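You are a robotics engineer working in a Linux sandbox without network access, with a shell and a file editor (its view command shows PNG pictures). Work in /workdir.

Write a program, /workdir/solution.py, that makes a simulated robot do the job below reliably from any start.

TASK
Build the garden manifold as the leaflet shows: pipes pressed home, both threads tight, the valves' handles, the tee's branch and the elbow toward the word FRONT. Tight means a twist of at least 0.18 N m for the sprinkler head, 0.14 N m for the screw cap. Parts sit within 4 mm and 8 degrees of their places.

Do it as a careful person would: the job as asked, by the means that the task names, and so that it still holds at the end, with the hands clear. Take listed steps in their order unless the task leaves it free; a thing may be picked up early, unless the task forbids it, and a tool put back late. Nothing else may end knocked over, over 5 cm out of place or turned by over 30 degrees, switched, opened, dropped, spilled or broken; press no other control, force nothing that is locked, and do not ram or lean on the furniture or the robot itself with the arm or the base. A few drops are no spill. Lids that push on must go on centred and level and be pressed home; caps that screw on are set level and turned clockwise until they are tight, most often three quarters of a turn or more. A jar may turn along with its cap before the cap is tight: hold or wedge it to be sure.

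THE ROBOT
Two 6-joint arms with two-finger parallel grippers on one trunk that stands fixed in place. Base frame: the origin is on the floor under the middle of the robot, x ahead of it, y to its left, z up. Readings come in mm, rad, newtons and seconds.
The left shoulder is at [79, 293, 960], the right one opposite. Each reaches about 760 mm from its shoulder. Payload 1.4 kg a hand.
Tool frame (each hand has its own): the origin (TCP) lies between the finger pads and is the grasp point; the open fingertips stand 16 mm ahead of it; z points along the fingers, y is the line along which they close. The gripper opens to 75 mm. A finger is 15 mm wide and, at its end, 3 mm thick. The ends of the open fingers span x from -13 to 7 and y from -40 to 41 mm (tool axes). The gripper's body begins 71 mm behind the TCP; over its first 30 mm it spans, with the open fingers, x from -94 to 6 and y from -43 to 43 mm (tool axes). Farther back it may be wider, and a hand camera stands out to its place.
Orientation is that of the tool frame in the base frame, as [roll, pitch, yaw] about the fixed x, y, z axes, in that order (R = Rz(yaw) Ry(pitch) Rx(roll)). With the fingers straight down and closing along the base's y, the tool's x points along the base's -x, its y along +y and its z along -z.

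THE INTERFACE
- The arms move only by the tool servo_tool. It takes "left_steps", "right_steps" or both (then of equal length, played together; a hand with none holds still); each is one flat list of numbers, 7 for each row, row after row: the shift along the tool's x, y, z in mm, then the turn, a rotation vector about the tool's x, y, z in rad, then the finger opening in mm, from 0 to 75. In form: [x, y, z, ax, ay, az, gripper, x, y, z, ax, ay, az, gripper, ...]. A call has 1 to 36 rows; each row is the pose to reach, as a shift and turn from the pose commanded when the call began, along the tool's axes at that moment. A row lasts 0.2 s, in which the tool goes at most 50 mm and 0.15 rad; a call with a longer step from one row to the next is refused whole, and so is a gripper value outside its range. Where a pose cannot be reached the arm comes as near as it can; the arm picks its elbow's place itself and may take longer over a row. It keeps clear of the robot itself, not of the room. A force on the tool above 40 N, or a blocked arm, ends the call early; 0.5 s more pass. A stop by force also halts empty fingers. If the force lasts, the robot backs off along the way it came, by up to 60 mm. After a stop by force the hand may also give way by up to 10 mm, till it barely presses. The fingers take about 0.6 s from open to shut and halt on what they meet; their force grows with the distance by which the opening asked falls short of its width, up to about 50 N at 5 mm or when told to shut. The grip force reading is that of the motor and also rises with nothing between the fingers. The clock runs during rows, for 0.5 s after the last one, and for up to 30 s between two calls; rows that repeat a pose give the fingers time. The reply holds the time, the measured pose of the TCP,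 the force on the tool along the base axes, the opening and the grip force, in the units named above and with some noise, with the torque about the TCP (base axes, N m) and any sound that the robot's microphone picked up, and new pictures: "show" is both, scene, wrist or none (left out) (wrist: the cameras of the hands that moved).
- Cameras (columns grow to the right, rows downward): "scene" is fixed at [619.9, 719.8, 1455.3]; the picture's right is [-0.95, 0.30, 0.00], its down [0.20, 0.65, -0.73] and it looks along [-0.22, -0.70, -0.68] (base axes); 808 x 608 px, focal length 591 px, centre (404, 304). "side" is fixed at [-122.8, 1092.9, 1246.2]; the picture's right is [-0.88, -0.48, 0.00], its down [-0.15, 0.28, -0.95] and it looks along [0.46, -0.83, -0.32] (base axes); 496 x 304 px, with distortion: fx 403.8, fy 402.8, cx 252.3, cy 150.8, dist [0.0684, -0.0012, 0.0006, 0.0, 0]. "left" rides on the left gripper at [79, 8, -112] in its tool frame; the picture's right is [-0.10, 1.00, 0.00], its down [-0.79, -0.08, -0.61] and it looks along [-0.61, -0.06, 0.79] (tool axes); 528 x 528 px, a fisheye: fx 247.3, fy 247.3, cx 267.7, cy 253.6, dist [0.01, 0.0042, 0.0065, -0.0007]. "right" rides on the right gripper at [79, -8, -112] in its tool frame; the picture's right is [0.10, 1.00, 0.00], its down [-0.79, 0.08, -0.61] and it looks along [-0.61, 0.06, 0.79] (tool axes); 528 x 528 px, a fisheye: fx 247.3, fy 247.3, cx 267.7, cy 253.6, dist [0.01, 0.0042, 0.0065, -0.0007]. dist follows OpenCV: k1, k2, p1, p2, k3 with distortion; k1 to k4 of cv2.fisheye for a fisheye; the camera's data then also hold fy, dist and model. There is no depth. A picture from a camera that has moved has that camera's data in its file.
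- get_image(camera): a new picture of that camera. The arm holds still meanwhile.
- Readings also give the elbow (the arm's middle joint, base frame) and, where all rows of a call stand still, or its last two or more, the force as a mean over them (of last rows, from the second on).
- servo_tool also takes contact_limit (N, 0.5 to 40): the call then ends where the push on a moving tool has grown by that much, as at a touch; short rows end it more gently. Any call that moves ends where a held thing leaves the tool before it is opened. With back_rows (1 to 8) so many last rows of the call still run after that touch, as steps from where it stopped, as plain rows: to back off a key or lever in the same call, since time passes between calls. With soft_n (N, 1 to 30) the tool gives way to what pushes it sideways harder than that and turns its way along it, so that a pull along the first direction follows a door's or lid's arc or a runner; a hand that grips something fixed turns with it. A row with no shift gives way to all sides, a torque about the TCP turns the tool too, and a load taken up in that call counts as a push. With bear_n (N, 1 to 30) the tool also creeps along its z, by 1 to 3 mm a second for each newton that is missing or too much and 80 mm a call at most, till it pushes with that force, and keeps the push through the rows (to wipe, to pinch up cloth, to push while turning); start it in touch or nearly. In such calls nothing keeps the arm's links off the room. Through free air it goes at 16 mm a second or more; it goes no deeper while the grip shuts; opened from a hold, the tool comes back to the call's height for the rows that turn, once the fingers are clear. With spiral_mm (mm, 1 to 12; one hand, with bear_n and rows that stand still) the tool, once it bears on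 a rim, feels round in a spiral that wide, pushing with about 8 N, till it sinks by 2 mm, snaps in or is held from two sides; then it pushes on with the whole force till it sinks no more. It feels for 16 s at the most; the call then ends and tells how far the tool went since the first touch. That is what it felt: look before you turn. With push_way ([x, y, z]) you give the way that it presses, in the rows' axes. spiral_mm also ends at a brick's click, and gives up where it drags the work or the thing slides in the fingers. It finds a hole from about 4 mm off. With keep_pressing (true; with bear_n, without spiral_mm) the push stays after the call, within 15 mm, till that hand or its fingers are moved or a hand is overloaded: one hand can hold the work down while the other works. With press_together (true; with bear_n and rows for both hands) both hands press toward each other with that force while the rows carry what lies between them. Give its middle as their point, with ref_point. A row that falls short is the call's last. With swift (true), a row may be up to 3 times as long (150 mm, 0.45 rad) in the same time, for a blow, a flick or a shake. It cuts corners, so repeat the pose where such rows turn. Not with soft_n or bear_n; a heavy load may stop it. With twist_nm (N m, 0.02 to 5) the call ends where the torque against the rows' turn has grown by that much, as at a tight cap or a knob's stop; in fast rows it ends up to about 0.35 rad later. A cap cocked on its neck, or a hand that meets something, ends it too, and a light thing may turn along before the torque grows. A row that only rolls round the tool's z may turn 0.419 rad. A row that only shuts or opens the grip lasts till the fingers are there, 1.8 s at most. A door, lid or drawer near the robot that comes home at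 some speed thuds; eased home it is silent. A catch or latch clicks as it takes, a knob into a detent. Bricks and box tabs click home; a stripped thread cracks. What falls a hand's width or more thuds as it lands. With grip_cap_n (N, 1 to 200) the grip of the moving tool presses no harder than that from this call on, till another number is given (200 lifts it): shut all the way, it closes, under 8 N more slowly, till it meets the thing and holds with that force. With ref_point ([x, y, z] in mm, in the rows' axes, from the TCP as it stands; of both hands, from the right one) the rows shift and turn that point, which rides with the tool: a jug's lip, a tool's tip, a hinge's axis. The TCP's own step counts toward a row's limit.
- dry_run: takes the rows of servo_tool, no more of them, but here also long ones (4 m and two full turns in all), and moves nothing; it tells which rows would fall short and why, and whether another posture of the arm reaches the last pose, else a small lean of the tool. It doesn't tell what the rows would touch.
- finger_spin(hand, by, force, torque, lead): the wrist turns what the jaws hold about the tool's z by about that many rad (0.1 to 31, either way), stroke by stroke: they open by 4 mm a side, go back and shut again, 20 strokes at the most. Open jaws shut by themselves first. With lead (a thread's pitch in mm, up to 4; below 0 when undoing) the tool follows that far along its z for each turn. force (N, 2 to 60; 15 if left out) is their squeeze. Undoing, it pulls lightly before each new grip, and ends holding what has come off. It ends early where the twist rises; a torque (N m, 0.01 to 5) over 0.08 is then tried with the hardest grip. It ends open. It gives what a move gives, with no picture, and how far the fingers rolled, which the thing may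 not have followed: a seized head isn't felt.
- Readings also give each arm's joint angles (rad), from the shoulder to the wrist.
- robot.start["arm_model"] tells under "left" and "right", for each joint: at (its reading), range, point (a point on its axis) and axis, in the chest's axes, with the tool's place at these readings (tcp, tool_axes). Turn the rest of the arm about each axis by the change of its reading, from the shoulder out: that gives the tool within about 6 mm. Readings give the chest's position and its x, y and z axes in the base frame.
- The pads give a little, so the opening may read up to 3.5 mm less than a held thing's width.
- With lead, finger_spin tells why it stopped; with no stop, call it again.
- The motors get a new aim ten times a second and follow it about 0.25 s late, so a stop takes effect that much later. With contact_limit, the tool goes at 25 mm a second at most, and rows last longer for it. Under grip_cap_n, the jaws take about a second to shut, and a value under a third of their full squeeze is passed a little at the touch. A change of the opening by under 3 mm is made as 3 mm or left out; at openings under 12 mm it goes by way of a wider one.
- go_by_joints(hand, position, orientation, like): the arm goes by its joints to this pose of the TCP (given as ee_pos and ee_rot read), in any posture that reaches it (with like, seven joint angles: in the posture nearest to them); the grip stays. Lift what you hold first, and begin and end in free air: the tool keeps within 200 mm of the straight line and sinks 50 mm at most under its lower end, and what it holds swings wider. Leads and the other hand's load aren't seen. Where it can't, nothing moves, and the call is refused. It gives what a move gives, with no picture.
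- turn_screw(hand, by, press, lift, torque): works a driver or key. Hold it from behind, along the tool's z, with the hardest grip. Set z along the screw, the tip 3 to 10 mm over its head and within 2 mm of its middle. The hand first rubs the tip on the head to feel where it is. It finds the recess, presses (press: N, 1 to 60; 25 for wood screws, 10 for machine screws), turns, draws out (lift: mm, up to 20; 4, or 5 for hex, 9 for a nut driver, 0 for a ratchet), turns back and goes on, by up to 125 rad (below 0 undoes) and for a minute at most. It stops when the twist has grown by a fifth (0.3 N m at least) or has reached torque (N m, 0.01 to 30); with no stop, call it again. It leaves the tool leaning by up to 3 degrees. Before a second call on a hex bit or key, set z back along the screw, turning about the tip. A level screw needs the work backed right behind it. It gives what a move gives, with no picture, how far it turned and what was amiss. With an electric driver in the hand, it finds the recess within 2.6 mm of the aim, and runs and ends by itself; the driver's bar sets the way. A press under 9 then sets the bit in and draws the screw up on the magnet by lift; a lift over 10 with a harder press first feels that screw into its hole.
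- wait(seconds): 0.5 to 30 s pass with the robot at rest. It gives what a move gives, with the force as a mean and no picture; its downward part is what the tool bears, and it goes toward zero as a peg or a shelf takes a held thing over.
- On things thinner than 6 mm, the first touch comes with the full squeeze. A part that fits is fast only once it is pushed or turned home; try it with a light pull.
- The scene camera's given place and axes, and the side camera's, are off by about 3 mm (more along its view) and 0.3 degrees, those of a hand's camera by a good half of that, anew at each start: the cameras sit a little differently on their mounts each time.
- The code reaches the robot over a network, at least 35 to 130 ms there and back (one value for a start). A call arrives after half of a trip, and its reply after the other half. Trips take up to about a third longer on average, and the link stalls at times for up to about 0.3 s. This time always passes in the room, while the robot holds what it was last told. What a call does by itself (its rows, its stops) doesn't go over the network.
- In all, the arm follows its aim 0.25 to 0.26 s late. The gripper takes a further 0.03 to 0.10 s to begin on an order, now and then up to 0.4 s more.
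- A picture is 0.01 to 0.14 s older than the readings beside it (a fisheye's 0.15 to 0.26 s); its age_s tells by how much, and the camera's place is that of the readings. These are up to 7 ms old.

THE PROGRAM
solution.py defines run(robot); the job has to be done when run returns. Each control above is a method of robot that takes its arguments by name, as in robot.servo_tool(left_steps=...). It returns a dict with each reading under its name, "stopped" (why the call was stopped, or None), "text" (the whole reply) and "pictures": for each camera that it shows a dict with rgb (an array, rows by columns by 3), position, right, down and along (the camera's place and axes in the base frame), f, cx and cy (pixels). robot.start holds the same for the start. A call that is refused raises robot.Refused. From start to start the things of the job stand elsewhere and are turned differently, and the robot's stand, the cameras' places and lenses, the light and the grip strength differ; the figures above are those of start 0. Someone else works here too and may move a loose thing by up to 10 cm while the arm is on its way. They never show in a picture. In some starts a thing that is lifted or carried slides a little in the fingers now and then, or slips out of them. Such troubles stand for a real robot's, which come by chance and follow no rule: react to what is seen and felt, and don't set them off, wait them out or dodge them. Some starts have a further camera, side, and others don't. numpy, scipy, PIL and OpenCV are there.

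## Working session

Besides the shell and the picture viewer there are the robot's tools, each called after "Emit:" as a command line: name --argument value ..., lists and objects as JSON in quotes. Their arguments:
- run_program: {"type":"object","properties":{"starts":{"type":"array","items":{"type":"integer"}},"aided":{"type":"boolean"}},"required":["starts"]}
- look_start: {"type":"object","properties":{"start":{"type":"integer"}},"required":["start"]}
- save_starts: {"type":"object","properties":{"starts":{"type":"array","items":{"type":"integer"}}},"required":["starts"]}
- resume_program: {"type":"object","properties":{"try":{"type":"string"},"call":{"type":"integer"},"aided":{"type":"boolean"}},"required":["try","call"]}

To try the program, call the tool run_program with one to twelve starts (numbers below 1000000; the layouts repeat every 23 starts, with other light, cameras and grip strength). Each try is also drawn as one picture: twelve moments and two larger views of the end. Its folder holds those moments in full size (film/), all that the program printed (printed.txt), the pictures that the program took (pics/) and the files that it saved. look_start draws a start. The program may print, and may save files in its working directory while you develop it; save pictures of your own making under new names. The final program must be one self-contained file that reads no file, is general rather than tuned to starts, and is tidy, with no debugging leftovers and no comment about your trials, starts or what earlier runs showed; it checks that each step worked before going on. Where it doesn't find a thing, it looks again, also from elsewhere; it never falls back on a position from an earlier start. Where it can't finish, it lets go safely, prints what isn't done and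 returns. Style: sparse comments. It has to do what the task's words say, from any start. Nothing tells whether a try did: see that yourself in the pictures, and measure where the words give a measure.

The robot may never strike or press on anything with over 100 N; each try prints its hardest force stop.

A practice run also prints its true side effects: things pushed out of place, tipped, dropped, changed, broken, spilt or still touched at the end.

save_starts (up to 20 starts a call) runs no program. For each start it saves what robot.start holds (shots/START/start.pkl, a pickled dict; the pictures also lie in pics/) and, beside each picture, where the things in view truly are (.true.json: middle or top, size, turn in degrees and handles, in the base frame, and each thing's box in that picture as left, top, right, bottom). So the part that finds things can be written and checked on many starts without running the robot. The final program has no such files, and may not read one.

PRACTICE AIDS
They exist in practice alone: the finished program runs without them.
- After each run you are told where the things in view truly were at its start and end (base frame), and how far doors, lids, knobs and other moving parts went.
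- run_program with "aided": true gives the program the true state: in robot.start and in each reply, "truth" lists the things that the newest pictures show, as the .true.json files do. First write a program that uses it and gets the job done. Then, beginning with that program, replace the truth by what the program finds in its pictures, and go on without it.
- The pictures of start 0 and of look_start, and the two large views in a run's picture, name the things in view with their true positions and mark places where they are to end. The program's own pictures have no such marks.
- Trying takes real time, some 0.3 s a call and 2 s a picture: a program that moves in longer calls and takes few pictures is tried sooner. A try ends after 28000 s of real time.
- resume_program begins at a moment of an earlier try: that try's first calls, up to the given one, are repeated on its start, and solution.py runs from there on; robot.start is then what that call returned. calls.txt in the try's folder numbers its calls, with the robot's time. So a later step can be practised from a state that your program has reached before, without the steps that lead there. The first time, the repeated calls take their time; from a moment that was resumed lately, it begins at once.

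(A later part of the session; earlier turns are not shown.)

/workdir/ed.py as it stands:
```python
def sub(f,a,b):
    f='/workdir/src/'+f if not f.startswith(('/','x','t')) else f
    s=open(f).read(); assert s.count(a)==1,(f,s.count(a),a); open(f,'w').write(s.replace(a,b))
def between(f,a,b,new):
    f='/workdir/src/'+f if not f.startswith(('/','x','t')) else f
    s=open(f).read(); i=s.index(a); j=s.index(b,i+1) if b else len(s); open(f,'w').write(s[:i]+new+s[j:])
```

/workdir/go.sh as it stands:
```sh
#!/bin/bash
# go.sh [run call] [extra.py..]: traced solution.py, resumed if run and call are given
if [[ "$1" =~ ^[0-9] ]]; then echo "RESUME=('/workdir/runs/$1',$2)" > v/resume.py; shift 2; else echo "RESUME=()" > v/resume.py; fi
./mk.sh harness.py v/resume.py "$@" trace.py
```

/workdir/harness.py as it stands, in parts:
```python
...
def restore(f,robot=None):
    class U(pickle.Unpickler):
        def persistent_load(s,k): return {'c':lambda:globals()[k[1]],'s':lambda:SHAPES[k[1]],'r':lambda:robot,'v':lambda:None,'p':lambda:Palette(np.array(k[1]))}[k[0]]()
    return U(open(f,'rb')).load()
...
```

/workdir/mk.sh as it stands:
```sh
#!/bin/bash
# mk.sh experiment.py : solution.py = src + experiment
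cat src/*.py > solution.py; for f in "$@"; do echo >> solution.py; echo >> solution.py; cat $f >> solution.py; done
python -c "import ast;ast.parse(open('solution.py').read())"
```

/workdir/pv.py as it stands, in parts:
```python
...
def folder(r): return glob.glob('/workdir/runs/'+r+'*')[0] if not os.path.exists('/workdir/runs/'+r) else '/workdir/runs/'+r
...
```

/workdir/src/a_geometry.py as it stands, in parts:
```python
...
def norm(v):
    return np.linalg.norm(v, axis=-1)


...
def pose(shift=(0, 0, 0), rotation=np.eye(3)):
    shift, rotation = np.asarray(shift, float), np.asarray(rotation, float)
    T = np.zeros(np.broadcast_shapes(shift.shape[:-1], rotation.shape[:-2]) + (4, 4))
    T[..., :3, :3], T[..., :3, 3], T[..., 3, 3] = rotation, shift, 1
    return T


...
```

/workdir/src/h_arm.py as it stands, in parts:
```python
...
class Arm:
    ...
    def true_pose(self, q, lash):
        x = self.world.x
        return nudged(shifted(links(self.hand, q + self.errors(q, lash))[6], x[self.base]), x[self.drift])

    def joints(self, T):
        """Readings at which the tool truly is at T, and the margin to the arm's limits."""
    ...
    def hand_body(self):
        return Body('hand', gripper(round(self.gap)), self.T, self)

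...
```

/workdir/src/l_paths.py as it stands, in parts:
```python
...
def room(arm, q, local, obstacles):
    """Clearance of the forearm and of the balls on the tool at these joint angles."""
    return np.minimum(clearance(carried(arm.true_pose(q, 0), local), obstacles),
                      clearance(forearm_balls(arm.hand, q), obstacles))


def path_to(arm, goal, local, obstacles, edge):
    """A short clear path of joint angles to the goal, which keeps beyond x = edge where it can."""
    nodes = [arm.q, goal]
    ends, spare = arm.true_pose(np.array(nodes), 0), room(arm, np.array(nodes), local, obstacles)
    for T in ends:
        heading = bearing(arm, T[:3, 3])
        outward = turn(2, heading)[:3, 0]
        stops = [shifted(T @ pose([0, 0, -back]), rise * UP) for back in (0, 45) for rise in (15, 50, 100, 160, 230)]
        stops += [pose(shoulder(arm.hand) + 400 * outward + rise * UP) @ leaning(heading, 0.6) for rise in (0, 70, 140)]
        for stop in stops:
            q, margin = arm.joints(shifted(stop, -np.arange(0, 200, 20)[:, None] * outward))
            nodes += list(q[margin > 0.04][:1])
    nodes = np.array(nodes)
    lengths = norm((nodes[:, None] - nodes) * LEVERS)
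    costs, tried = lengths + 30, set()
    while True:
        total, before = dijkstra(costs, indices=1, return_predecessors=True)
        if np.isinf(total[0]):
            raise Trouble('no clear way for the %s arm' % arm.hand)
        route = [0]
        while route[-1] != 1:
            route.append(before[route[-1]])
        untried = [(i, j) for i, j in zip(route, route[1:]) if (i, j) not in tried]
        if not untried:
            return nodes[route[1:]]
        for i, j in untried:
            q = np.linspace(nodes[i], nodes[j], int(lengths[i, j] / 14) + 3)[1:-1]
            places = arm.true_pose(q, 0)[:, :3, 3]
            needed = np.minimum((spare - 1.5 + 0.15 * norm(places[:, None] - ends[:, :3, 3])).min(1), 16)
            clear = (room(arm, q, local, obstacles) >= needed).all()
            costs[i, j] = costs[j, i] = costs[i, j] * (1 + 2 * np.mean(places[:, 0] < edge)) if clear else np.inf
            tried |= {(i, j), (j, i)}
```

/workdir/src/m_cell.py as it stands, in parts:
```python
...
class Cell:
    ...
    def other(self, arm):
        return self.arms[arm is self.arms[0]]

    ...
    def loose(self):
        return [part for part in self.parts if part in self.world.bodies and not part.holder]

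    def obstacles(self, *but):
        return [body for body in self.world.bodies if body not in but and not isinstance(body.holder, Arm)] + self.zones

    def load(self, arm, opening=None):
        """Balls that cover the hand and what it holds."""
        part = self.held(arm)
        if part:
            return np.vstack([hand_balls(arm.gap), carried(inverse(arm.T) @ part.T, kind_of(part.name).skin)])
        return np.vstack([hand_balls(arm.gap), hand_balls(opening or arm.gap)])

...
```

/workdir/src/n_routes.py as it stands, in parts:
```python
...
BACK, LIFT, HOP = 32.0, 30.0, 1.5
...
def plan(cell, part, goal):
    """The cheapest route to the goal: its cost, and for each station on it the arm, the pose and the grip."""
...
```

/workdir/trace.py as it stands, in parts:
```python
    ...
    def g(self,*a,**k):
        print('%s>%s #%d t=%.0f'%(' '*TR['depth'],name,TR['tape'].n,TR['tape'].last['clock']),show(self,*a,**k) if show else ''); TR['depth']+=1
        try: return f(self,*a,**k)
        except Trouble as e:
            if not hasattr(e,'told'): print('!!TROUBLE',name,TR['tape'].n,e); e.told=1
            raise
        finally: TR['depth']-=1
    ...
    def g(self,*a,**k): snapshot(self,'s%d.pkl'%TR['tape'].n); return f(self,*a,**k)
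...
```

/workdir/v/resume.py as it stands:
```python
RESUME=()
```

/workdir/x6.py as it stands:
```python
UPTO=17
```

Emit:
run_program --starts '[60,55]' --aided true

```text
start 60: the program ran to its end; ended at 350 s after 131 calls; force stops 0; side effects: none; picture: runs/021_start60/film.png
truly, at the start (base frame, mm): manifold header middle [520.0, -40.0, 767.0], turned -90.0 degrees; threaded adaptor middle [414.0, -252.0, 743.0], turned -154.0 degrees; rubber washer middle [377.0, -356.0, 738.0], turned -90.0 degrees; blue-handled stop valve middle [552.0, -356.0, 768.0], turned -90.0 degrees; red-handled stop valve middle [552.0, -411.0, 768.0], turned -90.0 degrees; banded tee middle [548.0, -466.0, 768.0], turned -90.0 degrees; hose tail middle [491.0, -366.0, 756.0], turned -20.0 degrees; spout elbow middle [454.0, -438.0, 756.0], turned -90.0 degrees; stop end middle [430.0, -484.0, 744.0], turned -94.0 degrees; long pipe middle [541.0, 325.0, 786.0], turned -84.0 degrees; short pipe middle [478.0, 318.0, 769.0], turned -84.0 degrees; short pipe middle [451.0, 251.0, 769.0], turned -84.0 degrees; long pipe middle [514.0, 258.0, 786.0], turned -84.0 degrees; sprinkler head middle [377.0, -411.0, 751.0], turned -90.0 degrees; screw cap middle [365.0, -504.0, 738.0], turned 60.0 degrees; stub pipe middle [352.0, 306.0, 760.0], turned -84.0 degrees
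truly, at the end (base frame, mm): manifold header middle [519.0, -41.0, 767.0], turned -90.0 degrees; threaded adaptor middle [414.0, -252.0, 743.0], turned -154.0 degrees; rubber washer middle [377.0, -356.0, 738.0], turned -90.0 degrees; blue-handled stop valve middle [552.0, -356.0, 768.0], turned -90.0 degrees; red-handled stop valve middle [552.0, -411.0, 768.0], turned -90.0 degrees; banded tee middle [548.0, -466.0, 768.0], turned -90.0 degrees; hose tail middle [491.0, -366.0, 756.0], turned -20.0 degrees; spout elbow middle [454.0, -438.0, 756.0], turned -90.0 degrees; stop end middle [430.0, -484.0, 744.0], turned -94.0 degrees; long pipe middle [541.0, 325.0, 786.0], turned -84.0 degrees; short pipe middle [478.0, 318.0, 769.0], turned -84.0 degrees; short pipe middle [451.0, 251.0, 769.0], turned -84.0 degrees; long pipe middle [514.0, 258.0, 786.0], turned -84.0 degrees; sprinkler head middle [377.0, -411.0, 751.0], turned -90.0 degrees; screw cap middle [519.0, -211.0, 811.0], turned 70.0 degrees; stub pipe middle [352.0, 306.0, 760.0], turned -84.0 degrees

start 55: the program ran to its end; ended at 409 s after 120 calls; force stops 0; side effects: none; picture: runs/021_start55/film.png
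truly, at the start (base frame, mm): manifold header middle [499.0, -37.0, 767.0], turned -93.0 degrees; threaded adaptor middle [438.0, -327.0, 752.0], turned -46.0 degrees; rubber washer middle [377.0, -356.0, 738.0], turned -90.0 degrees; blue-handled stop valve middle [552.0, -356.0, 768.0], turned -90.0 degrees; red-handled stop valve middle [552.0, -411.0, 768.0], turned -90.0 degrees; banded tee middle [548.0, -466.0, 768.0], turned -90.0 degrees; hose tail middle [469.0, -383.0, 756.0], turned -90.0 degrees; spout elbow middle [454.0, -438.0, 756.0], turned -90.0 degrees; stop end middle [325.0, -291.0, 734.0], turned -124.0 degrees; long pipe middle [559.0, 312.0, 786.0], turned -90.0 degrees; short pipe middle [496.0, 312.0, 769.0], turned -90.0 degrees; short pipe middle [463.0, 248.0, 769.0], turned -90.0 degrees; long pipe middle [526.0, 248.0, 786.0], turned -90.0 degrees; sprinkler head middle [377.0, -411.0, 751.0], turned -90.0 degrees; screw cap middle [391.0, -492.0, 738.0], turned 29.0 degrees; stub pipe middle [370.0, 312.0, 760.0], turned -90.0 degrees
truly, at the end (base frame, mm): manifold header middle [499.0, -38.0, 767.0], turned -93.0 degrees; threaded adaptor middle [438.0, -327.0, 752.0], turned -46.0 degrees; rubber washer middle [377.0, -356.0, 738.0], turned -90.0 degrees; blue-handled stop valve middle [552.0, -356.0, 768.0], turned -90.0 degrees; red-handled stop valve middle [552.0, -411.0, 768.0], turned -90.0 degrees; banded tee middle [548.0, -466.0, 768.0], turned -90.0 degrees; hose tail middle [469.0, -383.0, 756.0], turned -90.0 degrees; spout elbow middle [454.0, -438.0, 756.0], turned -90.0 degrees; stop end middle [325.0, -291.0, 734.0], turned -124.0 degrees; long pipe middle [559.0, 312.0, 786.0], turned -90.0 degrees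; short pipe middle [496.0, 312.0, 769.0], turned -90.0 degrees; short pipe middle [463.0, 248.0, 769.0], turned -90.0 degrees; long pipe middle [526.0, 248.0, 786.0], turned -90.0 degrees; sprinkler head middle [377.0, -411.0, 751.0], turned -90.0 degrees; screw cap middle [490.0, -207.0, 811.0], turned 59.0 degrees; stub pipe middle [370.0, 312.0, 760.0], turned -90.0 degrees
```

```bash
cd /workdir; head -8 v/ps.txt; for s in 60 55; do echo == $s; grep -n -E 'turn_part|TROUBLE|regain|END' runs/021_start$s/out.txt | cut -c1-170 | tail -22; done
```

```text
%CPU   RSS COMMAND
%CPU   RSS COMMAND
== 60
71:    49r touch<turn_part g30.9 F(1 1 5) Tz0.05 miss(-1.1 0.3 -5.5) lean0.4
84:    60r touch<turn_part g30.9 F(3 1 3) Tz0.04 miss(-0.9 -1.4 -5.8) lean1.8
94:    71r touch<turn_part g30.9 F(4 2 5) Tz0.02 miss(-1.7 -0.8 -7.7) lean1.1
104:    82r touch<turn_part g30.7 F(4 1 3) Tz0.06 miss(-0.4 -1.3 -8.1) lean0.9
114:    93r touch<turn_part g30.7 F(4 2 1) Tz0.08 miss(0.2 -1.5 -7.6) lean0.9
124:    104r touch<turn_part g30.9 F(5 2 2) Tz0.06 miss(-0.7 -1.0 -9.2) lean0.8
134:    115r touch<turn_part g30.9 F(1 0 1) Tz0.06 miss(-1.2 -1.7 -10.7) lean1.1
143:    125r touch<turn_part g30.7 F(-2 -0 0) Tz-0.19 miss(-1.7 0.3 -10.3) lean0.3 STOP stopped in row 2 (right hand): the torque grew by the amount asked; the commanded 
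144:    126r touch<turn_part g30.7 F(0 -2 1) Tz0.42 miss(-1.8 -0.0 -10.5) lean0.4
145:    127r touch<turn_part g30.7 F(2 1 2) Tz0.50 miss(-1.5 -0.5 -10.6) lean0.2
153:!!TROUBLE grab 131 no clear way for the left arm
156:!!TROUBLE grab 131 no clear way for the left arm
159:!!TROUBLE grab 131 no clear way for the left arm
162:!!TROUBLE grab 131 no clear way for the left arm
165:!!TROUBLE grab 131 no clear way for the left arm
168:!!TROUBLE grab 131 no clear way for the left arm
171:END calls 131 clock 349.5 cpu 105
== 55
55:  >regain #37 t=217 
67:    46r touch<turn_part g30.9 F(1 -0 3) Tz0.06 miss(-0.6 0.2 -6.1) lean0.4
79:    56r touch<turn_part g30.9 F(3 2 5) Tz0.07 miss(-1.3 -0.4 -5.5) lean0.8
87:    65r touch<turn_part g30.9 F(1 1 3) Tz0.08 miss(-2.6 -0.7 -6.2) lean1.0
97:    76r touch<turn_part g30.9 F(3 1 2) Tz0.04 miss(-1.0 -0.6 -6.9) lean0.8
106:    86r touch<turn_part g30.9 F(2 1 3) Tz0.05 miss(-1.4 -0.6 -7.6) lean1.6
114:    95r touch<turn_part g30.9 F(2 2 4) Tz0.03 miss(-0.7 -0.4 -8.9) lean0.7
124:    106r touch<turn_part g30.9 F(3 2 3) Tz0.07 miss(-1.8 -0.6 -9.5) lean1.4
132:    115r touch<turn_part g30.9 F(1 0 -1) Tz-0.12 miss(-2.2 0.8 -10.7) lean0.2 STOP stopped in row 3 (right hand): the torque grew by the amount asked; the commanded p
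133:    116r touch<turn_part g30.9 F(-1 -0 1) Tz0.47 miss(-2.3 0.5 -10.9) lean0.3
141:!!TROUBLE grab 120 no clear way for the left arm
144:!!TROUBLE grab 120 no clear way for the left arm
147:!!TROUBLE grab 120 no clear way for the left arm
150:!!TROUBLE grab 120 no clear way for the left arm
153:!!TROUBLE grab 120 no clear way for the left arm
156:!!TROUBLE grab 120 no clear way for the left arm
159:END calls 120 clock 408.9 cpu 144
```

```bash
cd /workdir; export OMP_NUM_THREADS=1; cat > t11.py <<'E'
from pv import *
j=restore(folder(sys.argv[1])+'/'+sys.argv[2]+'.pkl'); goal=next(g for g in j.goals if not g.done)
(c,route),part=min(((plan(j,p,goal),p) for p in j.loose() if p.name==goal.name),key=lambda o:o[0][0]); st,(side,k,g)=route[0]; arm=j.arms[side]
T=st.tools[k,g]@pose([0,0,-BACK]); q=arm.joints(T)[0]; obs=j.obstacles()+[j.other(arm).hand_body()]; local=j.load(arm,st.grips.widths[g]+16)
for qq in np.linspace(arm.q,q,8):
    print(arm.true_pose(qq,0)[:3,3],[(b.name,round(float(room(arm,qq[None],local,[b])[0]),1)) for b in obs if room(arm,qq[None],local,[b])<20])
E
python t11.py 021_start60 end
```

```text
[ 271.36  453.91 1032.16] []
[ 316.52  448.81 1005.46] []
[360.12 434.63 976.42] []
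[400.45 411.92 945.38] []
[435.98 381.52 912.73] []
[465.36 344.53 878.85] []
[487.51 302.3  844.16] [('long pipe', 5.2)]
[501.63 256.33 809.08] [('long pipe', 8.0), ('short pipe', 11.9)]
```

```bash
cd /workdir; export OMP_NUM_THREADS=1; python - <<'E'
from ed import *
between('l_paths.py',"            needed = np.minimum(","            tried |=",'''            beyond = np.maximum(norm(places[:, None] - ends[:, :3, 3]) - 75, 0)
            gaps = room(arm, q, local, obstacles)
            risk = 2 * np.mean(places[:, 0] < edge) + 2 * np.mean(np.exp(-gaps / 5))
            clear = (gaps >= np.minimum((spare - 1.5 + 0.2 * beyond).min(1), 16)).all()
            costs[i, j] = costs[j, i] = costs[i, j] * (1 + risk) if clear else np.inf
''')
sub('l_paths.py',"            nodes += list(q[margin > 0.04][:1])\n","            nodes += list(q[margin > 0.04][:1])\n")
sub('l_paths.py',"for rise in (15, 50, 100, 160, 230)]","for rise in (5, 50, 100, 160, 230)]")
E
cat >> t11.py <<'E'
t=time.time(); P=path_to(arm,q,local,obs,0); print(time.time()-t,arm.true_pose(P,0)[:,:3,3])
E
python t11.py 021_start60 end | tail -4; grep -n '>install' runs/021_start*/out.txt; ./go.sh 021_start60 130 x6.py; ls runs/021_start60/*.pkl
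```

```text
[487.51 302.3  844.16] [('long pipe', 5.2)]
[501.63 256.33 809.08] [('long pipe', 8.0), ('short pipe', 11.9)]
0.11987471580505371 [[484.8  257.15 855.81]
 [501.63 256.33 809.08]]
runs/021_start55/out.txt:39:>install #28 t=194 == screw cap
runs/021_start55/out.txt:138:>install #119 t=405 == long pipe
runs/021_start60/out.txt:28:>install #18 t=109 == screw cap
runs/021_start60/out.txt:150:>install #130 t=346 == long pipe
runs/021_start60/end.pkl
runs/021_start60/s130.pkl
runs/021_start60/s131.pkl
runs/021_start60/s18.pkl
runs/021_start60/s25.pkl
runs/021_start60/s47.pkl
runs/021_start60/tape.pkl
```

```bash
cd /workdir; cat > x6.py <<'E'
LEAFLET=LEAFLET[1:]
E
./go.sh x6.py
```

```text
(no output)
```

Emit:
run_program --starts '[60,55,63,68]' --aided true

```text
start 60: the program ran to its end; ended at 933 s after 489 calls; force stops 0; side effects: blue valve is still touched; picture: runs/022_start60/film.png
truly, at the start (base frame, mm): manifold header middle [520.0, -40.0, 767.0], turned -90.0 degrees; threaded adaptor middle [414.0, -252.0, 743.0], turned -154.0 degrees; rubber washer middle [377.0, -356.0, 738.0], turned -90.0 degrees; blue-handled stop valve middle [552.0, -356.0, 768.0], turned -90.0 degrees; red-handled stop valve middle [552.0, -411.0, 768.0], turned -90.0 degrees; banded tee middle [548.0, -466.0, 768.0], turned -90.0 degrees; hose tail middle [491.0, -366.0, 756.0], turned -20.0 degrees; spout elbow middle [454.0, -438.0, 756.0], turned -90.0 degrees; stop end middle [430.0, -484.0, 744.0], turned -94.0 degrees; long pipe middle [541.0, 325.0, 786.0], turned -84.0 degrees; short pipe middle [478.0, 318.0, 769.0], turned -84.0 degrees; short pipe middle [451.0, 251.0, 769.0], turned -84.0 degrees; long pipe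 middle [514.0, 258.0, 786.0], turned -84.0 degrees; sprinkler head middle [377.0, -411.0, 751.0], turned -90.0 degrees; screw cap middle [365.0, -504.0, 738.0], turned 60.0 degrees; stub pipe middle [352.0, 306.0, 760.0], turned -84.0 degrees
truly, at the end (base frame, mm): manifold header middle [522.0, -134.0, 767.0], turned -92.0 degrees; threaded adaptor middle [528.0, 36.0, 885.0], turned -105.0 degrees; rubber washer middle [374.0, -415.0, 738.0], turned -92.0 degrees; blue-handled stop valve middle [302.0, -442.0, 1085.0], turned -86.0 degrees; red-handled stop valve middle [547.0, -475.0, 768.0], turned -92.0 degrees; banded tee middle [542.0, -530.0, 768.0], turned -92.0 degrees; hose tail middle [488.0, -427.0, 756.0], turned -21.0 degrees; spout elbow middle [448.0, -500.0, 756.0], turned -92.0 degrees; stop end middle [424.0, -543.0, 744.0], turned -96.0 degrees; long pipe middle [519.0, -219.0, 828.0], turned -117.0 degrees; short pipe middle [522.0, -134.0, 810.0], turned -117.0 degrees; short pipe middle [525.0, -49.0, 810.0], turned -101.0 degrees; long pipe middle [528.0, 36.0, 828.0], turned -94.0 degrees; sprinkler head middle [373.0, -469.0, 751.0], turned -92.0 degrees; screw cap middle [358.0, -562.0, 738.0], turned 58.0 degrees; stub pipe middle [351.0, 306.0, 760.0], turned -84.0 degrees

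start 55: the program ran to its end; ended at 318 s after 73 calls; force stops 0; side effects: none; picture: runs/022_start55/film.png
truly, at the start (base frame, mm): manifold header middle [499.0, -37.0, 767.0], turned -93.0 degrees; threaded adaptor middle [438.0, -327.0, 752.0], turned -46.0 degrees; rubber washer middle [377.0, -356.0, 738.0], turned -90.0 degrees; blue-handled stop valve middle [552.0, -356.0, 768.0], turned -90.0 degrees; red-handled stop valve middle [552.0, -411.0, 768.0], turned -90.0 degrees; banded tee middle [548.0, -466.0, 768.0], turned -90.0 degrees; hose tail middle [469.0, -383.0, 756.0], turned -90.0 degrees; spout elbow middle [454.0, -438.0, 756.0], turned -90.0 degrees; stop end middle [325.0, -291.0, 734.0], turned -124.0 degrees; long pipe middle [559.0, 312.0, 786.0], turned -90.0 degrees; short pipe middle [496.0, 312.0, 769.0], turned -90.0 degrees; short pipe middle [463.0, 248.0, 769.0], turned -90.0 degrees; long pipe middle [526.0, 248.0, 786.0], turned -90.0 degrees; sprinkler head middle [377.0, -411.0, 751.0], turned -90.0 degrees; screw cap middle [391.0, -492.0, 738.0], turned 29.0 degrees; stub pipe middle [370.0, 312.0, 760.0], turned -90.0 degrees
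truly, at the end (base frame, mm): manifold header middle [500.0, -37.0, 767.0], turned -93.0 degrees; threaded adaptor middle [438.0, -327.0, 752.0], turned -46.0 degrees; rubber washer middle [377.0, -356.0, 738.0], turned -90.0 degrees; blue-handled stop valve middle [552.0, -356.0, 768.0], turned -90.0 degrees; red-handled stop valve middle [552.0, -411.0, 768.0], turned -90.0 degrees; banded tee middle [548.0, -466.0, 768.0], turned -90.0 degrees; hose tail middle [469.0, -383.0, 756.0], turned -90.0 degrees; spout elbow middle [454.0, -438.0, 756.0], turned -90.0 degrees; stop end middle [325.0, -291.0, 734.0], turned -124.0 degrees; long pipe middle [561.0, 323.0, 786.0], turned -89.0 degrees; short pipe middle [498.0, 321.0, 769.0], turned -89.0 degrees; short pipe middle [466.0, 256.0, 769.0], turned -85.0 degrees; long pipe middle [508.0, 133.0, 828.0], turned -97.0 degrees; sprinkler head middle [377.0, -411.0, 751.0], turned -90.0 degrees; screw cap middle [391.0, -492.0, 738.0], turned 29.0 degrees; stub pipe middle [372.0, 318.0, 760.0], turned -88.0 degrees

start 63: the program ran to its end; ended at 550 s after 217 calls; force stops 0; side effects: blue valve is still touched; picture: runs/022_start63/film.png
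truly, at the start (base frame, mm): manifold header middle [418.0, -41.0, 767.0], turned -84.0 degrees; threaded adaptor middle [501.0, -313.0, 752.0], turned -92.0 degrees; rubber washer middle [331.0, -351.0, 738.0], turned -94.0 degrees; blue-handled stop valve middle [506.0, -362.0, 768.0], turned -94.0 degrees; red-handled stop valve middle [502.0, -417.0, 768.0], turned -94.0 degrees; banded tee middle [495.0, -471.0, 768.0], turned -94.0 degrees; hose tail middle [421.0, -384.0, 756.0], turned -94.0 degrees; spout elbow middle [403.0, -438.0, 756.0], turned -94.0 degrees; stop end middle [490.0, -516.0, 744.0], turned -106.0 degrees; long pipe middle [524.0, 328.0, 786.0], turned -89.0 degrees; short pipe middle [461.0, 327.0, 769.0], turned -89.0 degrees; short pipe middle [429.0, 263.0, 769.0], turned -89.0 degrees; long pipe middle [492.0, 264.0, 786.0], turned -89.0 degrees; sprinkler head middle [328.0, -405.0, 751.0], turned -94.0 degrees; screw cap middle [281.0, -453.0, 736.0], turned 154.0 degrees; stub pipe middle [335.0, 325.0, 760.0], turned -89.0 degrees
truly, at the end (base frame, mm): manifold header middle [389.0, -54.0, 955.0], turned -86.0 degrees; threaded adaptor middle [385.0, 116.0, 1073.0], turned -41.0 degrees; rubber washer middle [331.0, -351.0, 738.0], turned -94.0 degrees; blue-handled stop valve middle [381.0, 32.0, 1054.0], turned -85.0 degrees; red-handled stop valve middle [502.0, -417.0, 768.0], turned -94.0 degrees; banded tee middle [495.0, -471.0, 768.0], turned -94.0 degrees; hose tail middle [421.0, -384.0, 756.0], turned -94.0 degrees; spout elbow middle [403.0, -438.0, 756.0], turned -94.0 degrees; stop end middle [490.0, -516.0, 744.0], turned -106.0 degrees; long pipe middle [398.0, -139.0, 1015.0], turned -131.0 degrees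; short pipe middle [392.0, -54.0, 998.0], turned -125.0 degrees; short pipe middle [386.0, 31.0, 998.0], turned -130.0 degrees; long pipe middle [382.0, 116.0, 1016.0], turned -108.0 degrees; sprinkler head middle [328.0, -405.0, 751.0], turned -94.0 degrees; screw cap middle [281.0, -453.0, 736.0], turned 154.0 degrees; stub pipe middle [334.0, 325.0, 760.0], turned -89.0 degrees

start 68: the program ran to its end; ended at 906 s after 469 calls; force stops 1, the hardest at 45 N; side effects: blue valve is still touched; picture: runs/022_start68/film.png
truly, at the start (base frame, mm): manifold header middle [506.0, 5.0, 767.0], turned -84.0 degrees; threaded adaptor middle [354.0, -201.0, 743.0], turned 5.0 degrees; rubber washer middle [377.0, -306.0, 738.0], turned -90.0 degrees; blue-handled stop valve middle [552.0, -306.0, 768.0], turned -90.0 degrees; red-handled stop valve middle [552.0, -361.0, 768.0], turned -90.0 degrees; banded tee middle [556.0, -427.0, 768.0], turned 139.0 degrees; hose tail middle [469.0, -333.0, 756.0], turned -90.0 degrees; spout elbow middle [454.0, -388.0, 756.0], turned -90.0 degrees; stop end middle [469.0, -443.0, 744.0], turned -90.0 degrees; long pipe middle [561.0, 356.0, 786.0], turned -97.0 degrees; short pipe middle [499.0, 364.0, 769.0], turned -97.0 degrees; short pipe middle [458.0, 305.0, 769.0], turned -97.0 degrees; long pipe middle [521.0, 297.0, 786.0], turned -97.0 degrees; sprinkler head middle [377.0, -361.0, 751.0], turned -90.0 degrees; screw cap middle [414.0, -481.0, 735.0], turned 91.0 degrees; stub pipe middle [374.0, 379.0, 760.0], turned -97.0 degrees
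truly, at the end (base frame, mm): manifold header middle [439.0, -27.0, 767.0], turned -72.0 degrees; threaded adaptor middle [387.0, 135.0, 885.0], turned 88.0 degrees; rubber washer middle [378.0, -317.0, 738.0], turned -90.0 degrees; blue-handled stop valve middle [399.0, 5.0, 1061.0], turned -81.0 degrees; red-handled stop valve middle [553.0, -371.0, 768.0], turned -90.0 degrees; banded tee middle [558.0, -437.0, 768.0], turned 140.0 degrees; hose tail middle [470.0, -344.0, 756.0], turned -90.0 degrees; spout elbow middle [455.0, -400.0, 756.0], turned -89.0 degrees; stop end middle [470.0, -454.0, 744.0], turned -90.0 degrees; long pipe middle [465.0, -108.0, 828.0], turned -132.0 degrees; short pipe middle [439.0, -27.0, 810.0], turned 143.0 degrees; short pipe middle [413.0, 54.0, 810.0], turned -116.0 degrees; long pipe middle [387.0, 135.0, 828.0], turned -103.0 degrees; sprinkler head middle [378.0, -372.0, 751.0], turned -90.0 degrees; screw cap middle [415.0, -489.0, 736.0], turned 90.0 degrees; stub pipe middle [374.0, 378.0, 760.0], turned -97.0 degrees
```

```bash
cd /workdir; grep -v -E 'sure |grasp<|let_go<|close_in|travel<look' runs/022_start63/out.txt | sed -n '/>install/,$p' | cut -c1-175 | sed 's/ T(.*|/ |/' | awk '/== long pipe/{n++} {print}' | sed -n '1,48p'; echo ...; grep -E 'pulse|SNAPPED|install|TROUBLE' runs/022_start63/out.txt | cut -c1-150
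```

```text
>install #20 t=125 == long pipe
 >grab #20 t=125 long pipe L at(491 263 728) axis(0.0 -0.0 1.0) tilt6 reach434 grip(0 0 68) cost0.1 play16
    21r travel<park g75.0 F(-0 1 -2) Tz-0.01
    22l travel<grab g38.1 F(-0 0 1) Tz0.01 s56 T(-0.3 1.5 0.2) t0 y-89.0
    23l grab<take g38.1 F(-0 0 1) Tz0.02 s54 T(0.2 1.3 -0.5) t0 y-89.0
    29l take<advance g20.7 F(-1 0 -1) Tz0.00
    30l watch<take g20.7 F(1 -1 -1) Tz0.02 hand(2.5 0.3 9.4) s47 T(0.1 0.6 -1.2) t1 y-89.0
 >enter #30 t=148 
    31l travel<enter g20.7 F(1 -1 -0) Tz-0.02 miss(1.9 1.9 24.6) lean0.4
    32l watch<review g20.7 F(2 -1 0) Tz-0.01 miss(2.1 1.8 24.5) lean0.3 hand(2.9 0.3 8.7) s53 |64 T(2.5 0.8 0.0) t0 y-84.0
    33l enter<advance g20.7 F(1 -0 1) Tz-0.03 miss(1.0 1.3 15.5) lean0.1 hand(3.2 0.3 8.3) s58 |63 T(2.7 0.8 0.0) t0 y-84.0
    34l enter<advance g20.7 F(0 0 1) Tz0.02 miss(0.4 1.2 6.4) lean0.3 hand(3.3 0.3 8.1) s57 |64 T(2.7 0.8 -0.0) t0 y-84.0
    35l enter<advance g20.7 F(0 0 -0) Tz0.04 miss(-1.6 0.6 2.2) lean0.6
    36l touch<enter g20.7 F(-0 -0 -1) Tz0.03 miss(-0.9 0.8 -6.4) lean0.9
 >press_home #36 t=158 
    37l touch<sink g20.7 F(0 0 4) Tz0.00 miss(-1.1 0.2 -20.0) lean0.9
    38l watch<review g20.7 F(-0 -1 5) Tz-0.02 miss(-1.0 0.3 -20.1) lean0.9 hand(3.3 0.3 8.3) s50 |61 T(2.8 0.8 -0.0) t0 y-84.0
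    39l pulse8<press_home g20.7 F(0 0 4) Tz0.01 miss(-1.0 0.7 -19.6) lean0.9
    40l pulse12<press_home g20.7 F(1 -1 1) Tz-0.01 miss(-1.3 0.4 -19.6) lean1.0
    41l pulse16<press_home g20.7 F(-0 1 4) Tz-0.01 miss(-1.3 0.5 -19.8) lean1.0
    42l pulse20<press_home g20.7 F(-0 1 2) Tz0.00 miss(-2.6 1.3 -20.8) lean1.2 HEARD snap
    43l watch<review g20.7 F(0 0 2) Tz0.01 miss(-0.6 0.2 -21.1) lean0.7 hand(3.0 0.2 8.1) s50 |62 T(2.8 0.9 -0.0) t0 y-84.0
  >leave #43 t=174 
>install #45 t=177 == short pipe
 >grab #45 t=177 short pipe L at(429 262 728) axis(0.0 -0.0 1.0) tilt6 reach371 grip(0 0 54) cost0.1 play16
    46l travel<grab g36.7 F(1 -1 0) Tz0.01 s39 T(-0.5 0.8 1.2) t0 y-89.0
    47l grab<take g36.7 F(-0 -0 1) Tz0.00 s42 T(-0.4 0.8 1.0) t0 y-89.0
    51l take<advance g21.0 F(-0 0 -1) Tz-0.02
    52l watch<take g21.0 F(0 1 -1) Tz0.02 hand(0.9 0.2 12.9) s38 T(-0.9 0.2 1.0) t0 y-89.0
 >regain #52 t=190 
 >enter #52 t=190 
    53l travel<enter g21.0 F(0 -0 1) Tz-0.01 miss(-0.3 -1.8 24.2) lean0.6
    54l watch<review g21.0 F(-0 0 1) Tz-0.01 miss(-1.8 -1.3 25.3) lean0.4 hand(1.8 -0.1 11.5) s43 |65 T(1.6 0.8 -0.2) t0 y-84.0
  >regain #54 t=196 
    55l enter<advance g21.0 F(0 -0 -0) Tz0.02 miss(-0.7 0.0 14.4) lean1.0 hand(2.4 -0.0 10.6) s45 |62 T(1.8 0.9 -0.2) t0 y-84.0
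    56l enter<advance g21.0 F(-0 0 2) Tz0.00 miss(-0.3 0.2 7.4) lean1.1 hand(2.4 -0.0 10.5) s49 |63 T(1.7 0.9 -0.2) t0 y-84.0
    57l enter<advance g21.0 F(0 -0 0) Tz0.00 miss(-0.3 -0.3 3.9) lean1.0
    58l touch<enter g21.0 F(0 0 0) Tz-0.04 miss(-0.7 -0.0 -5.1) lean1.1
 >press_home #58 t=203 
    59l touch<sink g21.0 F(1 -0 4) Tz0.01 miss(-0.8 -0.1 -20.0) lean1.1
    60l watch<review g21.0 F(-1 0 5) Tz0.01 miss(-0.0 -0.3 -19.7) lean1.1 hand(2.3 0.0 9.9) s37 |59 T(1.6 0.9 -0.2) t0 y-84.0
  >regain #60 t=206 
    61l pulse8<press_home g21.0 F(-0 -0 2) Tz0.00 miss(-6.6 10.1 -36.6) lean24.4
    62l pulse12<press_home g21.0 F(-1 2 4) Tz0.00 miss(-7.1 9.7 -36.8) lean24.4
    63l pulse16<press_home g21.0 F(-1 0 3) Tz-0.02 miss(-7.0 10.2 -37.0) lean24.4
    64l pulse20<press_home g21.0 F(-1 1 2) Tz-0.04 miss(-7.3 10.6 -37.8) lean24.6 HEARD snap
    65l watch<review g21.0 F(-1 1 1) Tz-0.07 miss(-5.5 9.4 -39.1) lean22.4 hand(-1.2 1.6 31.6) s57 |59 T(1.5 0.8 -0.2) t0 y-84.0
  >leave #65 t=220 
...
>install #20 t=125 == long pipe
    39l pulse8<press_home g20.7 F(0 0 4) Tz0.01 miss(-1.0 0.7 -19.6) lean0.9
    40l pulse12<press_home g20.7 F(1 -1 1) Tz-0.01 miss(-1.3 0.4 -19.6) lean1.0
    41l pulse16<press_home g20.7 F(-0 1 4) Tz-0.01 miss(-1.3 0.5 -19.8) lean1.0
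    42l pulse20<press_home g20.7 F(-0 1 2) Tz0.00 miss(-2.6 1.3 -20.8) lean1.2 HEARD snap
>install #45 t=177 == short pipe
    61l pulse8<press_home g21.0 F(-0 -0 2) Tz0.00 miss(-6.6 10.1 -36.6) lean24.4
    62l pulse12<press_home g21.0 F(-1 2 4) Tz0.00 miss(-7.1 9.7 -36.8) lean24.4
    63l pulse16<press_home g21.0 F(-1 0 3) Tz-0.02 miss(-7.0 10.2 -37.0) lean24.4
    64l pulse20<press_home g21.0 F(-1 1 2) Tz-0.04 miss(-7.3 10.6 -37.8) lean24.6 HEARD snap
>install #67 t=223 == short pipe
!!TROUBLE enter 76 the header is not where it was
    98l pulse8<press_home g20.7 F(2 -1 3) Tz0.02 miss(0.3 -0.0 -20.7) lean0.2
    99l pulse12<press_home g20.7 F(1 -1 1) Tz0.02 miss(0.1 0.4 -20.5) lean0.1
    100l pulse16<press_home g20.7 F(-0 1 3) Tz0.01 miss(0.6 0.7 -21.0) lean0.1
    101l pulse20<press_home g20.7 F(-4 1 1) Tz0.06 miss(0.0 0.8 -22.5) lean0.0 HEARD snap
>install #104 t=307 == long pipe
    122l pulse8<press_home g21.0 F(-1 0 2) Tz0.02 miss(-0.7 -0.0 -21.6) lean0.6
    123l pulse12<press_home g21.0 F(-1 2 -0) Tz0.03 miss(-0.8 0.4 -21.3) lean0.5
    124l pulse16<press_home g21.0 F(-1 2 4) Tz-0.01 miss(-0.9 0.0 -21.9) lean0.5
    125l pulse20<press_home g21.0 F(-2 2 2) Tz-0.03 miss(-1.8 -0.3 -22.4) lean0.6 HEARD snap
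>install #128 t=357 == adaptor
    139r recover<install g45.4 F(-0 -0 0) Tz0.03
    161r pulse8<press_home g30.2 F(3 2 4) Tz-0.03 miss(-0.7 -1.2 -23.1) lean0.3
    162r pulse12<press_home g30.2 F(-2 -3 0) Tz-0.02 miss(0.2 -2.2 -24.0) lean0.4
    163r pulse16<press_home g30.2 F(0 -0 4) Tz-0.02 miss(-0.2 -1.3 -23.7) lean0.5
    164r pulse20<press_home g30.2 F(3 2 4) Tz0.02 miss(0.7 -2.0 -23.1) lean0.5
    165r pulse24<press_home g30.2 F(-3 -3 2) Tz-0.01 miss(0.5 -2.2 -24.8) lean0.4 STOP stopped in row 9 (right hand): the arm was blocked; the command
    166r pulse28<press_home g30.2 F(-5 -5 3) Tz-0.01 miss(0.1 -1.8 -25.5) lean0.2 STOP stopped in row 8 (right hand): the arm was blocked; the command
    167r pulse32<press_home g30.2 F(-3 -4 2) Tz0.01 miss(0.0 -1.5 -25.3) lean0.5 STOP stopped in row 8 (right hand): the arm was blocked; the commande
    168r pulse36<press_home g30.2 F(-3 -4 1) Tz0.00 miss(0.3 -1.7 -24.9) lean0.3 STOP stopped in row 8 (right hand): the arm was blocked; the commande
    169r pulse40<press_home g30.2 F(-3 -4 2) Tz0.02 miss(-0.1 -1.3 -25.0) lean0.4 STOP stopped in row 9 (right hand): the arm was blocked; the command
    170r pulse44<press_home g30.2 F(-4 -6 4) Tz0.04 miss(0.2 -1.5 -25.6) lean0.4 STOP stopped in row 8 (right hand): the arm was blocked; the commande
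NOT SNAPPED adaptor
>install #173 t=459 == blue valve
!!TROUBLE enter 216 the header is not where it was
!!TROUBLE find_header 217 no clear way for the left arm
!!TROUBLE find_header 217 no clear way for the left arm
!!TROUBLE find_header 217 no clear way for the left arm
!!TROUBLE find_header 217 no clear way for the left arm
!!TROUBLE find_header 217 no clear way for the left arm
```

```bash
cd /workdir; for s in 60 68; do echo == $s; grep -E 'pulse|SNAPPED|install|TROUBLE|HEARD' runs/022_start$s/out.txt | sed 's/<press_home//; s/ lean.*HEARD/ HEARD/; s/stopped in //; s/; the comm.*//' | cut -c1-130 | awk '!/pulse/ || /HEARD|STOP/'; done; echo; sed -n '/== blue valve/,$p' runs/022_start63/out.txt | grep -v -E 'grasp<|close_in' | cut -c1-190 | head -44
```

```text
== 60
>install #18 t=111 == long pipe
    41l pulse24 g20.8 F(-2 1 -2) Tz-0.04 miss(-0.8 -0.5 -22.9) HEARD snap
>install #44 t=166 == short pipe
    116l pulse20 g20.8 F(1 -1 3) Tz0.07 miss(-11.4 9.2 -32.9) HEARD snap
>install #119 t=281 == short pipe
    171l pulse20 g20.8 F(1 -1 2) Tz-0.05 miss(-14.8 8.5 -20.7) HEARD snap
>install #174 t=374 == long pipe
    204l pulse20 g21.1 F(-5 4 1) Tz0.12 miss(-3.1 3.0 -21.8) HEARD snap
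>install #207 t=436 == adaptor
!!TROUBLE enter 295 the adaptor does not go into its place
    310l pulse32 g30.4 F(-2 0 3) Tz-0.03 miss(2.7 -0.2 -24.8) lean0.4 STOP row 10 (left hand): the arm was blocked
    311l pulse36 g30.4 F(-6 1 8) Tz-0.02 miss(0.3 0.6 -27.3) lean0.4 STOP row 10 (left hand): the arm was blocked
    312l pulse40 g30.4 F(-5 2 8) Tz-0.02 miss(5.4 -0.8 -26.2) lean1.3 STOP row 10 (left hand): the arm was blocked
    313l pulse44 g30.4 F(-6 4 8) Tz0.00 miss(0.4 1.5 -28.3) lean0.6 STOP row 10 (left hand): the arm was blocked
NOT SNAPPED adaptor
>install #316 t=609 == blue valve
!!TROUBLE enter 407 the blue valve does not go into its place
!!TROUBLE enter 488 the blue valve does not go into its place
!!TROUBLE install 488 no way to bring the blue valve to its place
== 68
>install #24 t=167 == long pipe
    46l pulse20 g20.8 F(-3 -1 4) Tz0.10 miss(-0.9 0.4 -21.6) HEARD snap
>install #49 t=218 == short pipe
    79l pulse20 g20.8 F(-2 0 2) Tz-0.05 miss(-10.8 5.2 -33.8) HEARD snap
>install #82 t=275 == short pipe
!!TROUBLE enter 93 the header is not where it was
    95l travel<park g0.0 F(1 -1 -1) Tz0.06 HEARD thud STOP row 15 (left hand): the held thing left the tool
!!TROUBLE find_header 95 the left arm was stopped on its way
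    97l recover<install g44.8 F(0 -0 0) Tz-0.03
!!TROUBLE enter 115 the header is not where it was
    133l pulse16 g21.0 F(-3 2 4) Tz0.02 miss(-1.0 -0.1 -23.2) HEARD snap
>install #136 t=406 == long pipe
    206l pulse24 g21.0 F(1 -1 4) Tz0.01 miss(-1.4 -0.5 -10.2) lean1.0 STOP row 8 (left hand): the arm was blocked
    207l pulse28 g21.0 F(-2 1 3) Tz0.01 miss(-3.8 2.0 -16.0) lean1.1 STOP row 9 (left hand): the arm was blocked
    208l pulse32 g20.8 F(-2 2 -3) Tz-0.05 miss(-8.2 6.0 -29.8) HEARD snap STOP row 9 (left hand): the arm was blocked
>install #211 t=524 == adaptor
!!TROUBLE enter 300 the adaptor does not go into its place
    369l pulse32 g30.2 F(-1 0 5) Tz0.00 miss(1.1 -0.7 -24.4) lean0.3 STOP row 9 (left hand): the arm was blocked
    370l pulse36 g30.2 F(-2 1 5) Tz0.02 miss(1.3 -0.2 -24.6) lean0.5 STOP row 8 (left hand): the arm was blocked
    371l pulse40 g30.2 F(-1 -1 4) Tz-0.01 miss(0.1 -0.6 -25.1) lean0.4 STOP row 8 (left hand): the arm was blocked
    372l pulse44 g30.2 F(-1 -0 3) Tz0.02 miss(1.2 -0.8 -24.8) lean0.7 STOP row 7 (left hand): the force on the tool passed its lim
NOT SNAPPED adaptor
>install #375 t=758 == blue valve
!!TROUBLE enter 466 the blue valve does not go into its place
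!!TROUBLE enter 468 the header is not where it was
!!TROUBLE find_header 469 no clear way for the left arm
!!TROUBLE find_header 469 no clear way for the left arm
!!TROUBLE find_header 469 no clear way for the left arm
!!TROUBLE find_header 469 no clear way for the left arm

>install #173 t=459 == blue valve
 >grab #173 t=459 blue valve R at(512 -364 728) axis(0.0 0.0 1.0) tilt36 reach455 grip(-0 -2 71) cost0.2 play16
    174r travel<grab g42.3 F(-1 1 1) Tz-0.02 s64 T(1.7 2.0 1.2) t0 y-93.0
      sure blue valve 48
    175r grab<take g42.3 F(-1 0 0) Tz-0.03 s59 T(1.9 1.8 1.2) t0 y-93.0
    181r take<advance g26.0 F(-0 -0 -2) Tz0.01
    182r watch<take g26.0 F(0 0 -2) Tz0.01 hand(25.4 0.2 21.8) s57 T(1.3 2.1 0.9) t1 y-93.0
      sure blue valve 43
      sure blue valve 43
 >enter #182 t=477 
    183r travel<enter g26.0 F(-2 -2 -1) Tz-0.02 miss(-2.8 -0.8 21.3) lean1.1 askew0.0
    184r watch<review g26.0 F(-2 -2 -0) Tz0.01 miss(-3.7 -0.9 21.7) lean1.6 askew0.4 hand(25.4 0.2 21.4) s60 T(-1.8 0.6 0.4) t1 y-88.0 |5 T(1.6 0.8 0.4) t0 y-88.0
      sure blue valve 46
      sure blue valve 46
      sure short pipe -2
      sure header 50
    185r enter<advance g26.0 F(0 2 1) Tz0.03 miss(0.5 2.6 21.6) lean0.8 askew0.5 hand(25.5 0.2 21.3) s61 T(-2.3 0.9 0.6) t1 y-88.0 |4 T(1.5 0.8 0.5) t0 y-88.0
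    186r enter<advance g26.0 F(0 1 6) Tz0.00 miss(6.4 3.7 20.9) lean1.2 askew-0.0 hand(25.7 0.1 20.9) s53 T(-4.6 1.0 1.4) t2 y-88.0 |4 T(1.6 0.8 0.5) t0 y-88.0
    187r enter<advance g26.0 F(-0 -1 7) Tz0.04 miss(8.5 5.1 19.7) lean2.2 askew-0.1
    188r touch<enter g26.0 F(1 0 8) Tz0.06 miss(16.6 7.1 17.6) lean4.2 askew-0.6
    189r enter<advance g26.0 F(1 -0 7) Tz0.05 miss(26.9 9.8 16.3) lean6.7 askew-1.3
    190r enter<advance g26.0 F(1 -0 4) Tz0.00 miss(16.9 12.1 16.4) lean4.4 askew-0.6
    191r touch<enter g26.0 F(2 1 8) Tz-0.03 miss(16.5 12.7 15.2) lean4.9 askew-0.4
    192r enter<advance g26.3 F(1 1 5) Tz0.04 miss(23.8 14.8 13.1) lean6.6 askew-0.6
    193r enter<advance g26.3 F(0 -1 1) Tz-0.04 miss(14.2 14.0 10.7) lean4.3 askew-0.5
    194r touch<enter g26.3 F(2 0 5) Tz-0.04 miss(13.7 13.6 9.5) lean4.2 askew-0.4
    195r enter<advance g26.3 F(1 1 5) Tz-0.03 miss(17.1 16.0 10.0) lean5.0 askew-0.4
    196r enter<advance g26.3 F(4 1 4) Tz-0.05 miss(14.2 13.7 10.5) lean4.2 askew-0.3
    197r touch<enter g26.3 F(2 1 6) Tz-0.01 miss(13.3 13.4 9.1) lean4.2 askew-0.2
    198r enter<advance g26.3 F(2 1 7) Tz-0.03 miss(15.2 15.4 10.4) lean4.9 askew-0.1
    199r enter<advance g26.0 F(1 -0 0) Tz-0.06 miss(4.1 9.1 12.4) lean1.7 askew-0.1
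    200r watch<review g26.0 F(1 1 1) Tz-0.04 miss(-2.2 11.7 14.1) lean6.5 askew1.0 hand(29.6 0.0 16.5) s30 T(-3.5 1.4 3.7) t15 y-86.0 |1 T(2.3 1.8 0.5) t0 y-88.0
      sure blue valve 20
  >regain #200 t=517 
      sure blue valve 43
      sure short pipe -4
      sure header 49
    201r enter<advance g26.0 F(2 3 1) Tz0.03 miss(-12.2 11.9 13.4) lean3.2 askew1.4 hand(30.0 -0.2 12.1) s58 T(-0.7 1.9 -0.3) t3 y-86.0 |2 T(1.4 1.9 0.6) t0 y-88.0
    202r enter<advance g26.0 F(0 4 2) Tz-0.02 miss(-11.8 11.8 6.3) lean2.7 askew1.7 hand(30.0 -0.2 12.0) s55 T(-1.2 2.1 -0.3) t2 y-86.0 |4 T(1.2 2.2 0.6) t0 y-88.0
    203r enter<advance g26.0 F(-0 4 1) Tz-0.03 miss(-11.2 9.8 -1.2) lean2.7 askew1.6
    204r touch<enter g26.0 F(-3 4 6) Tz0.00 miss(-10.5 9.3 -1.9) lean2.5 askew1.7
    205r enter<advance g26.0 F(1 4 -1) Tz-0.03 miss(-13.0 7.0 -0.7) lean2.6 askew1.8
    206r enter<advance g26.0 F(-2 2 0) Tz0.01 miss(-12.3 5.8 -1.4) lean2.5 askew1.6
    207r touch<enter g26.0 F(-4 4 5) Tz0.03 miss(-11.4 5.8 -2.1) lean2.0 askew1.7
```

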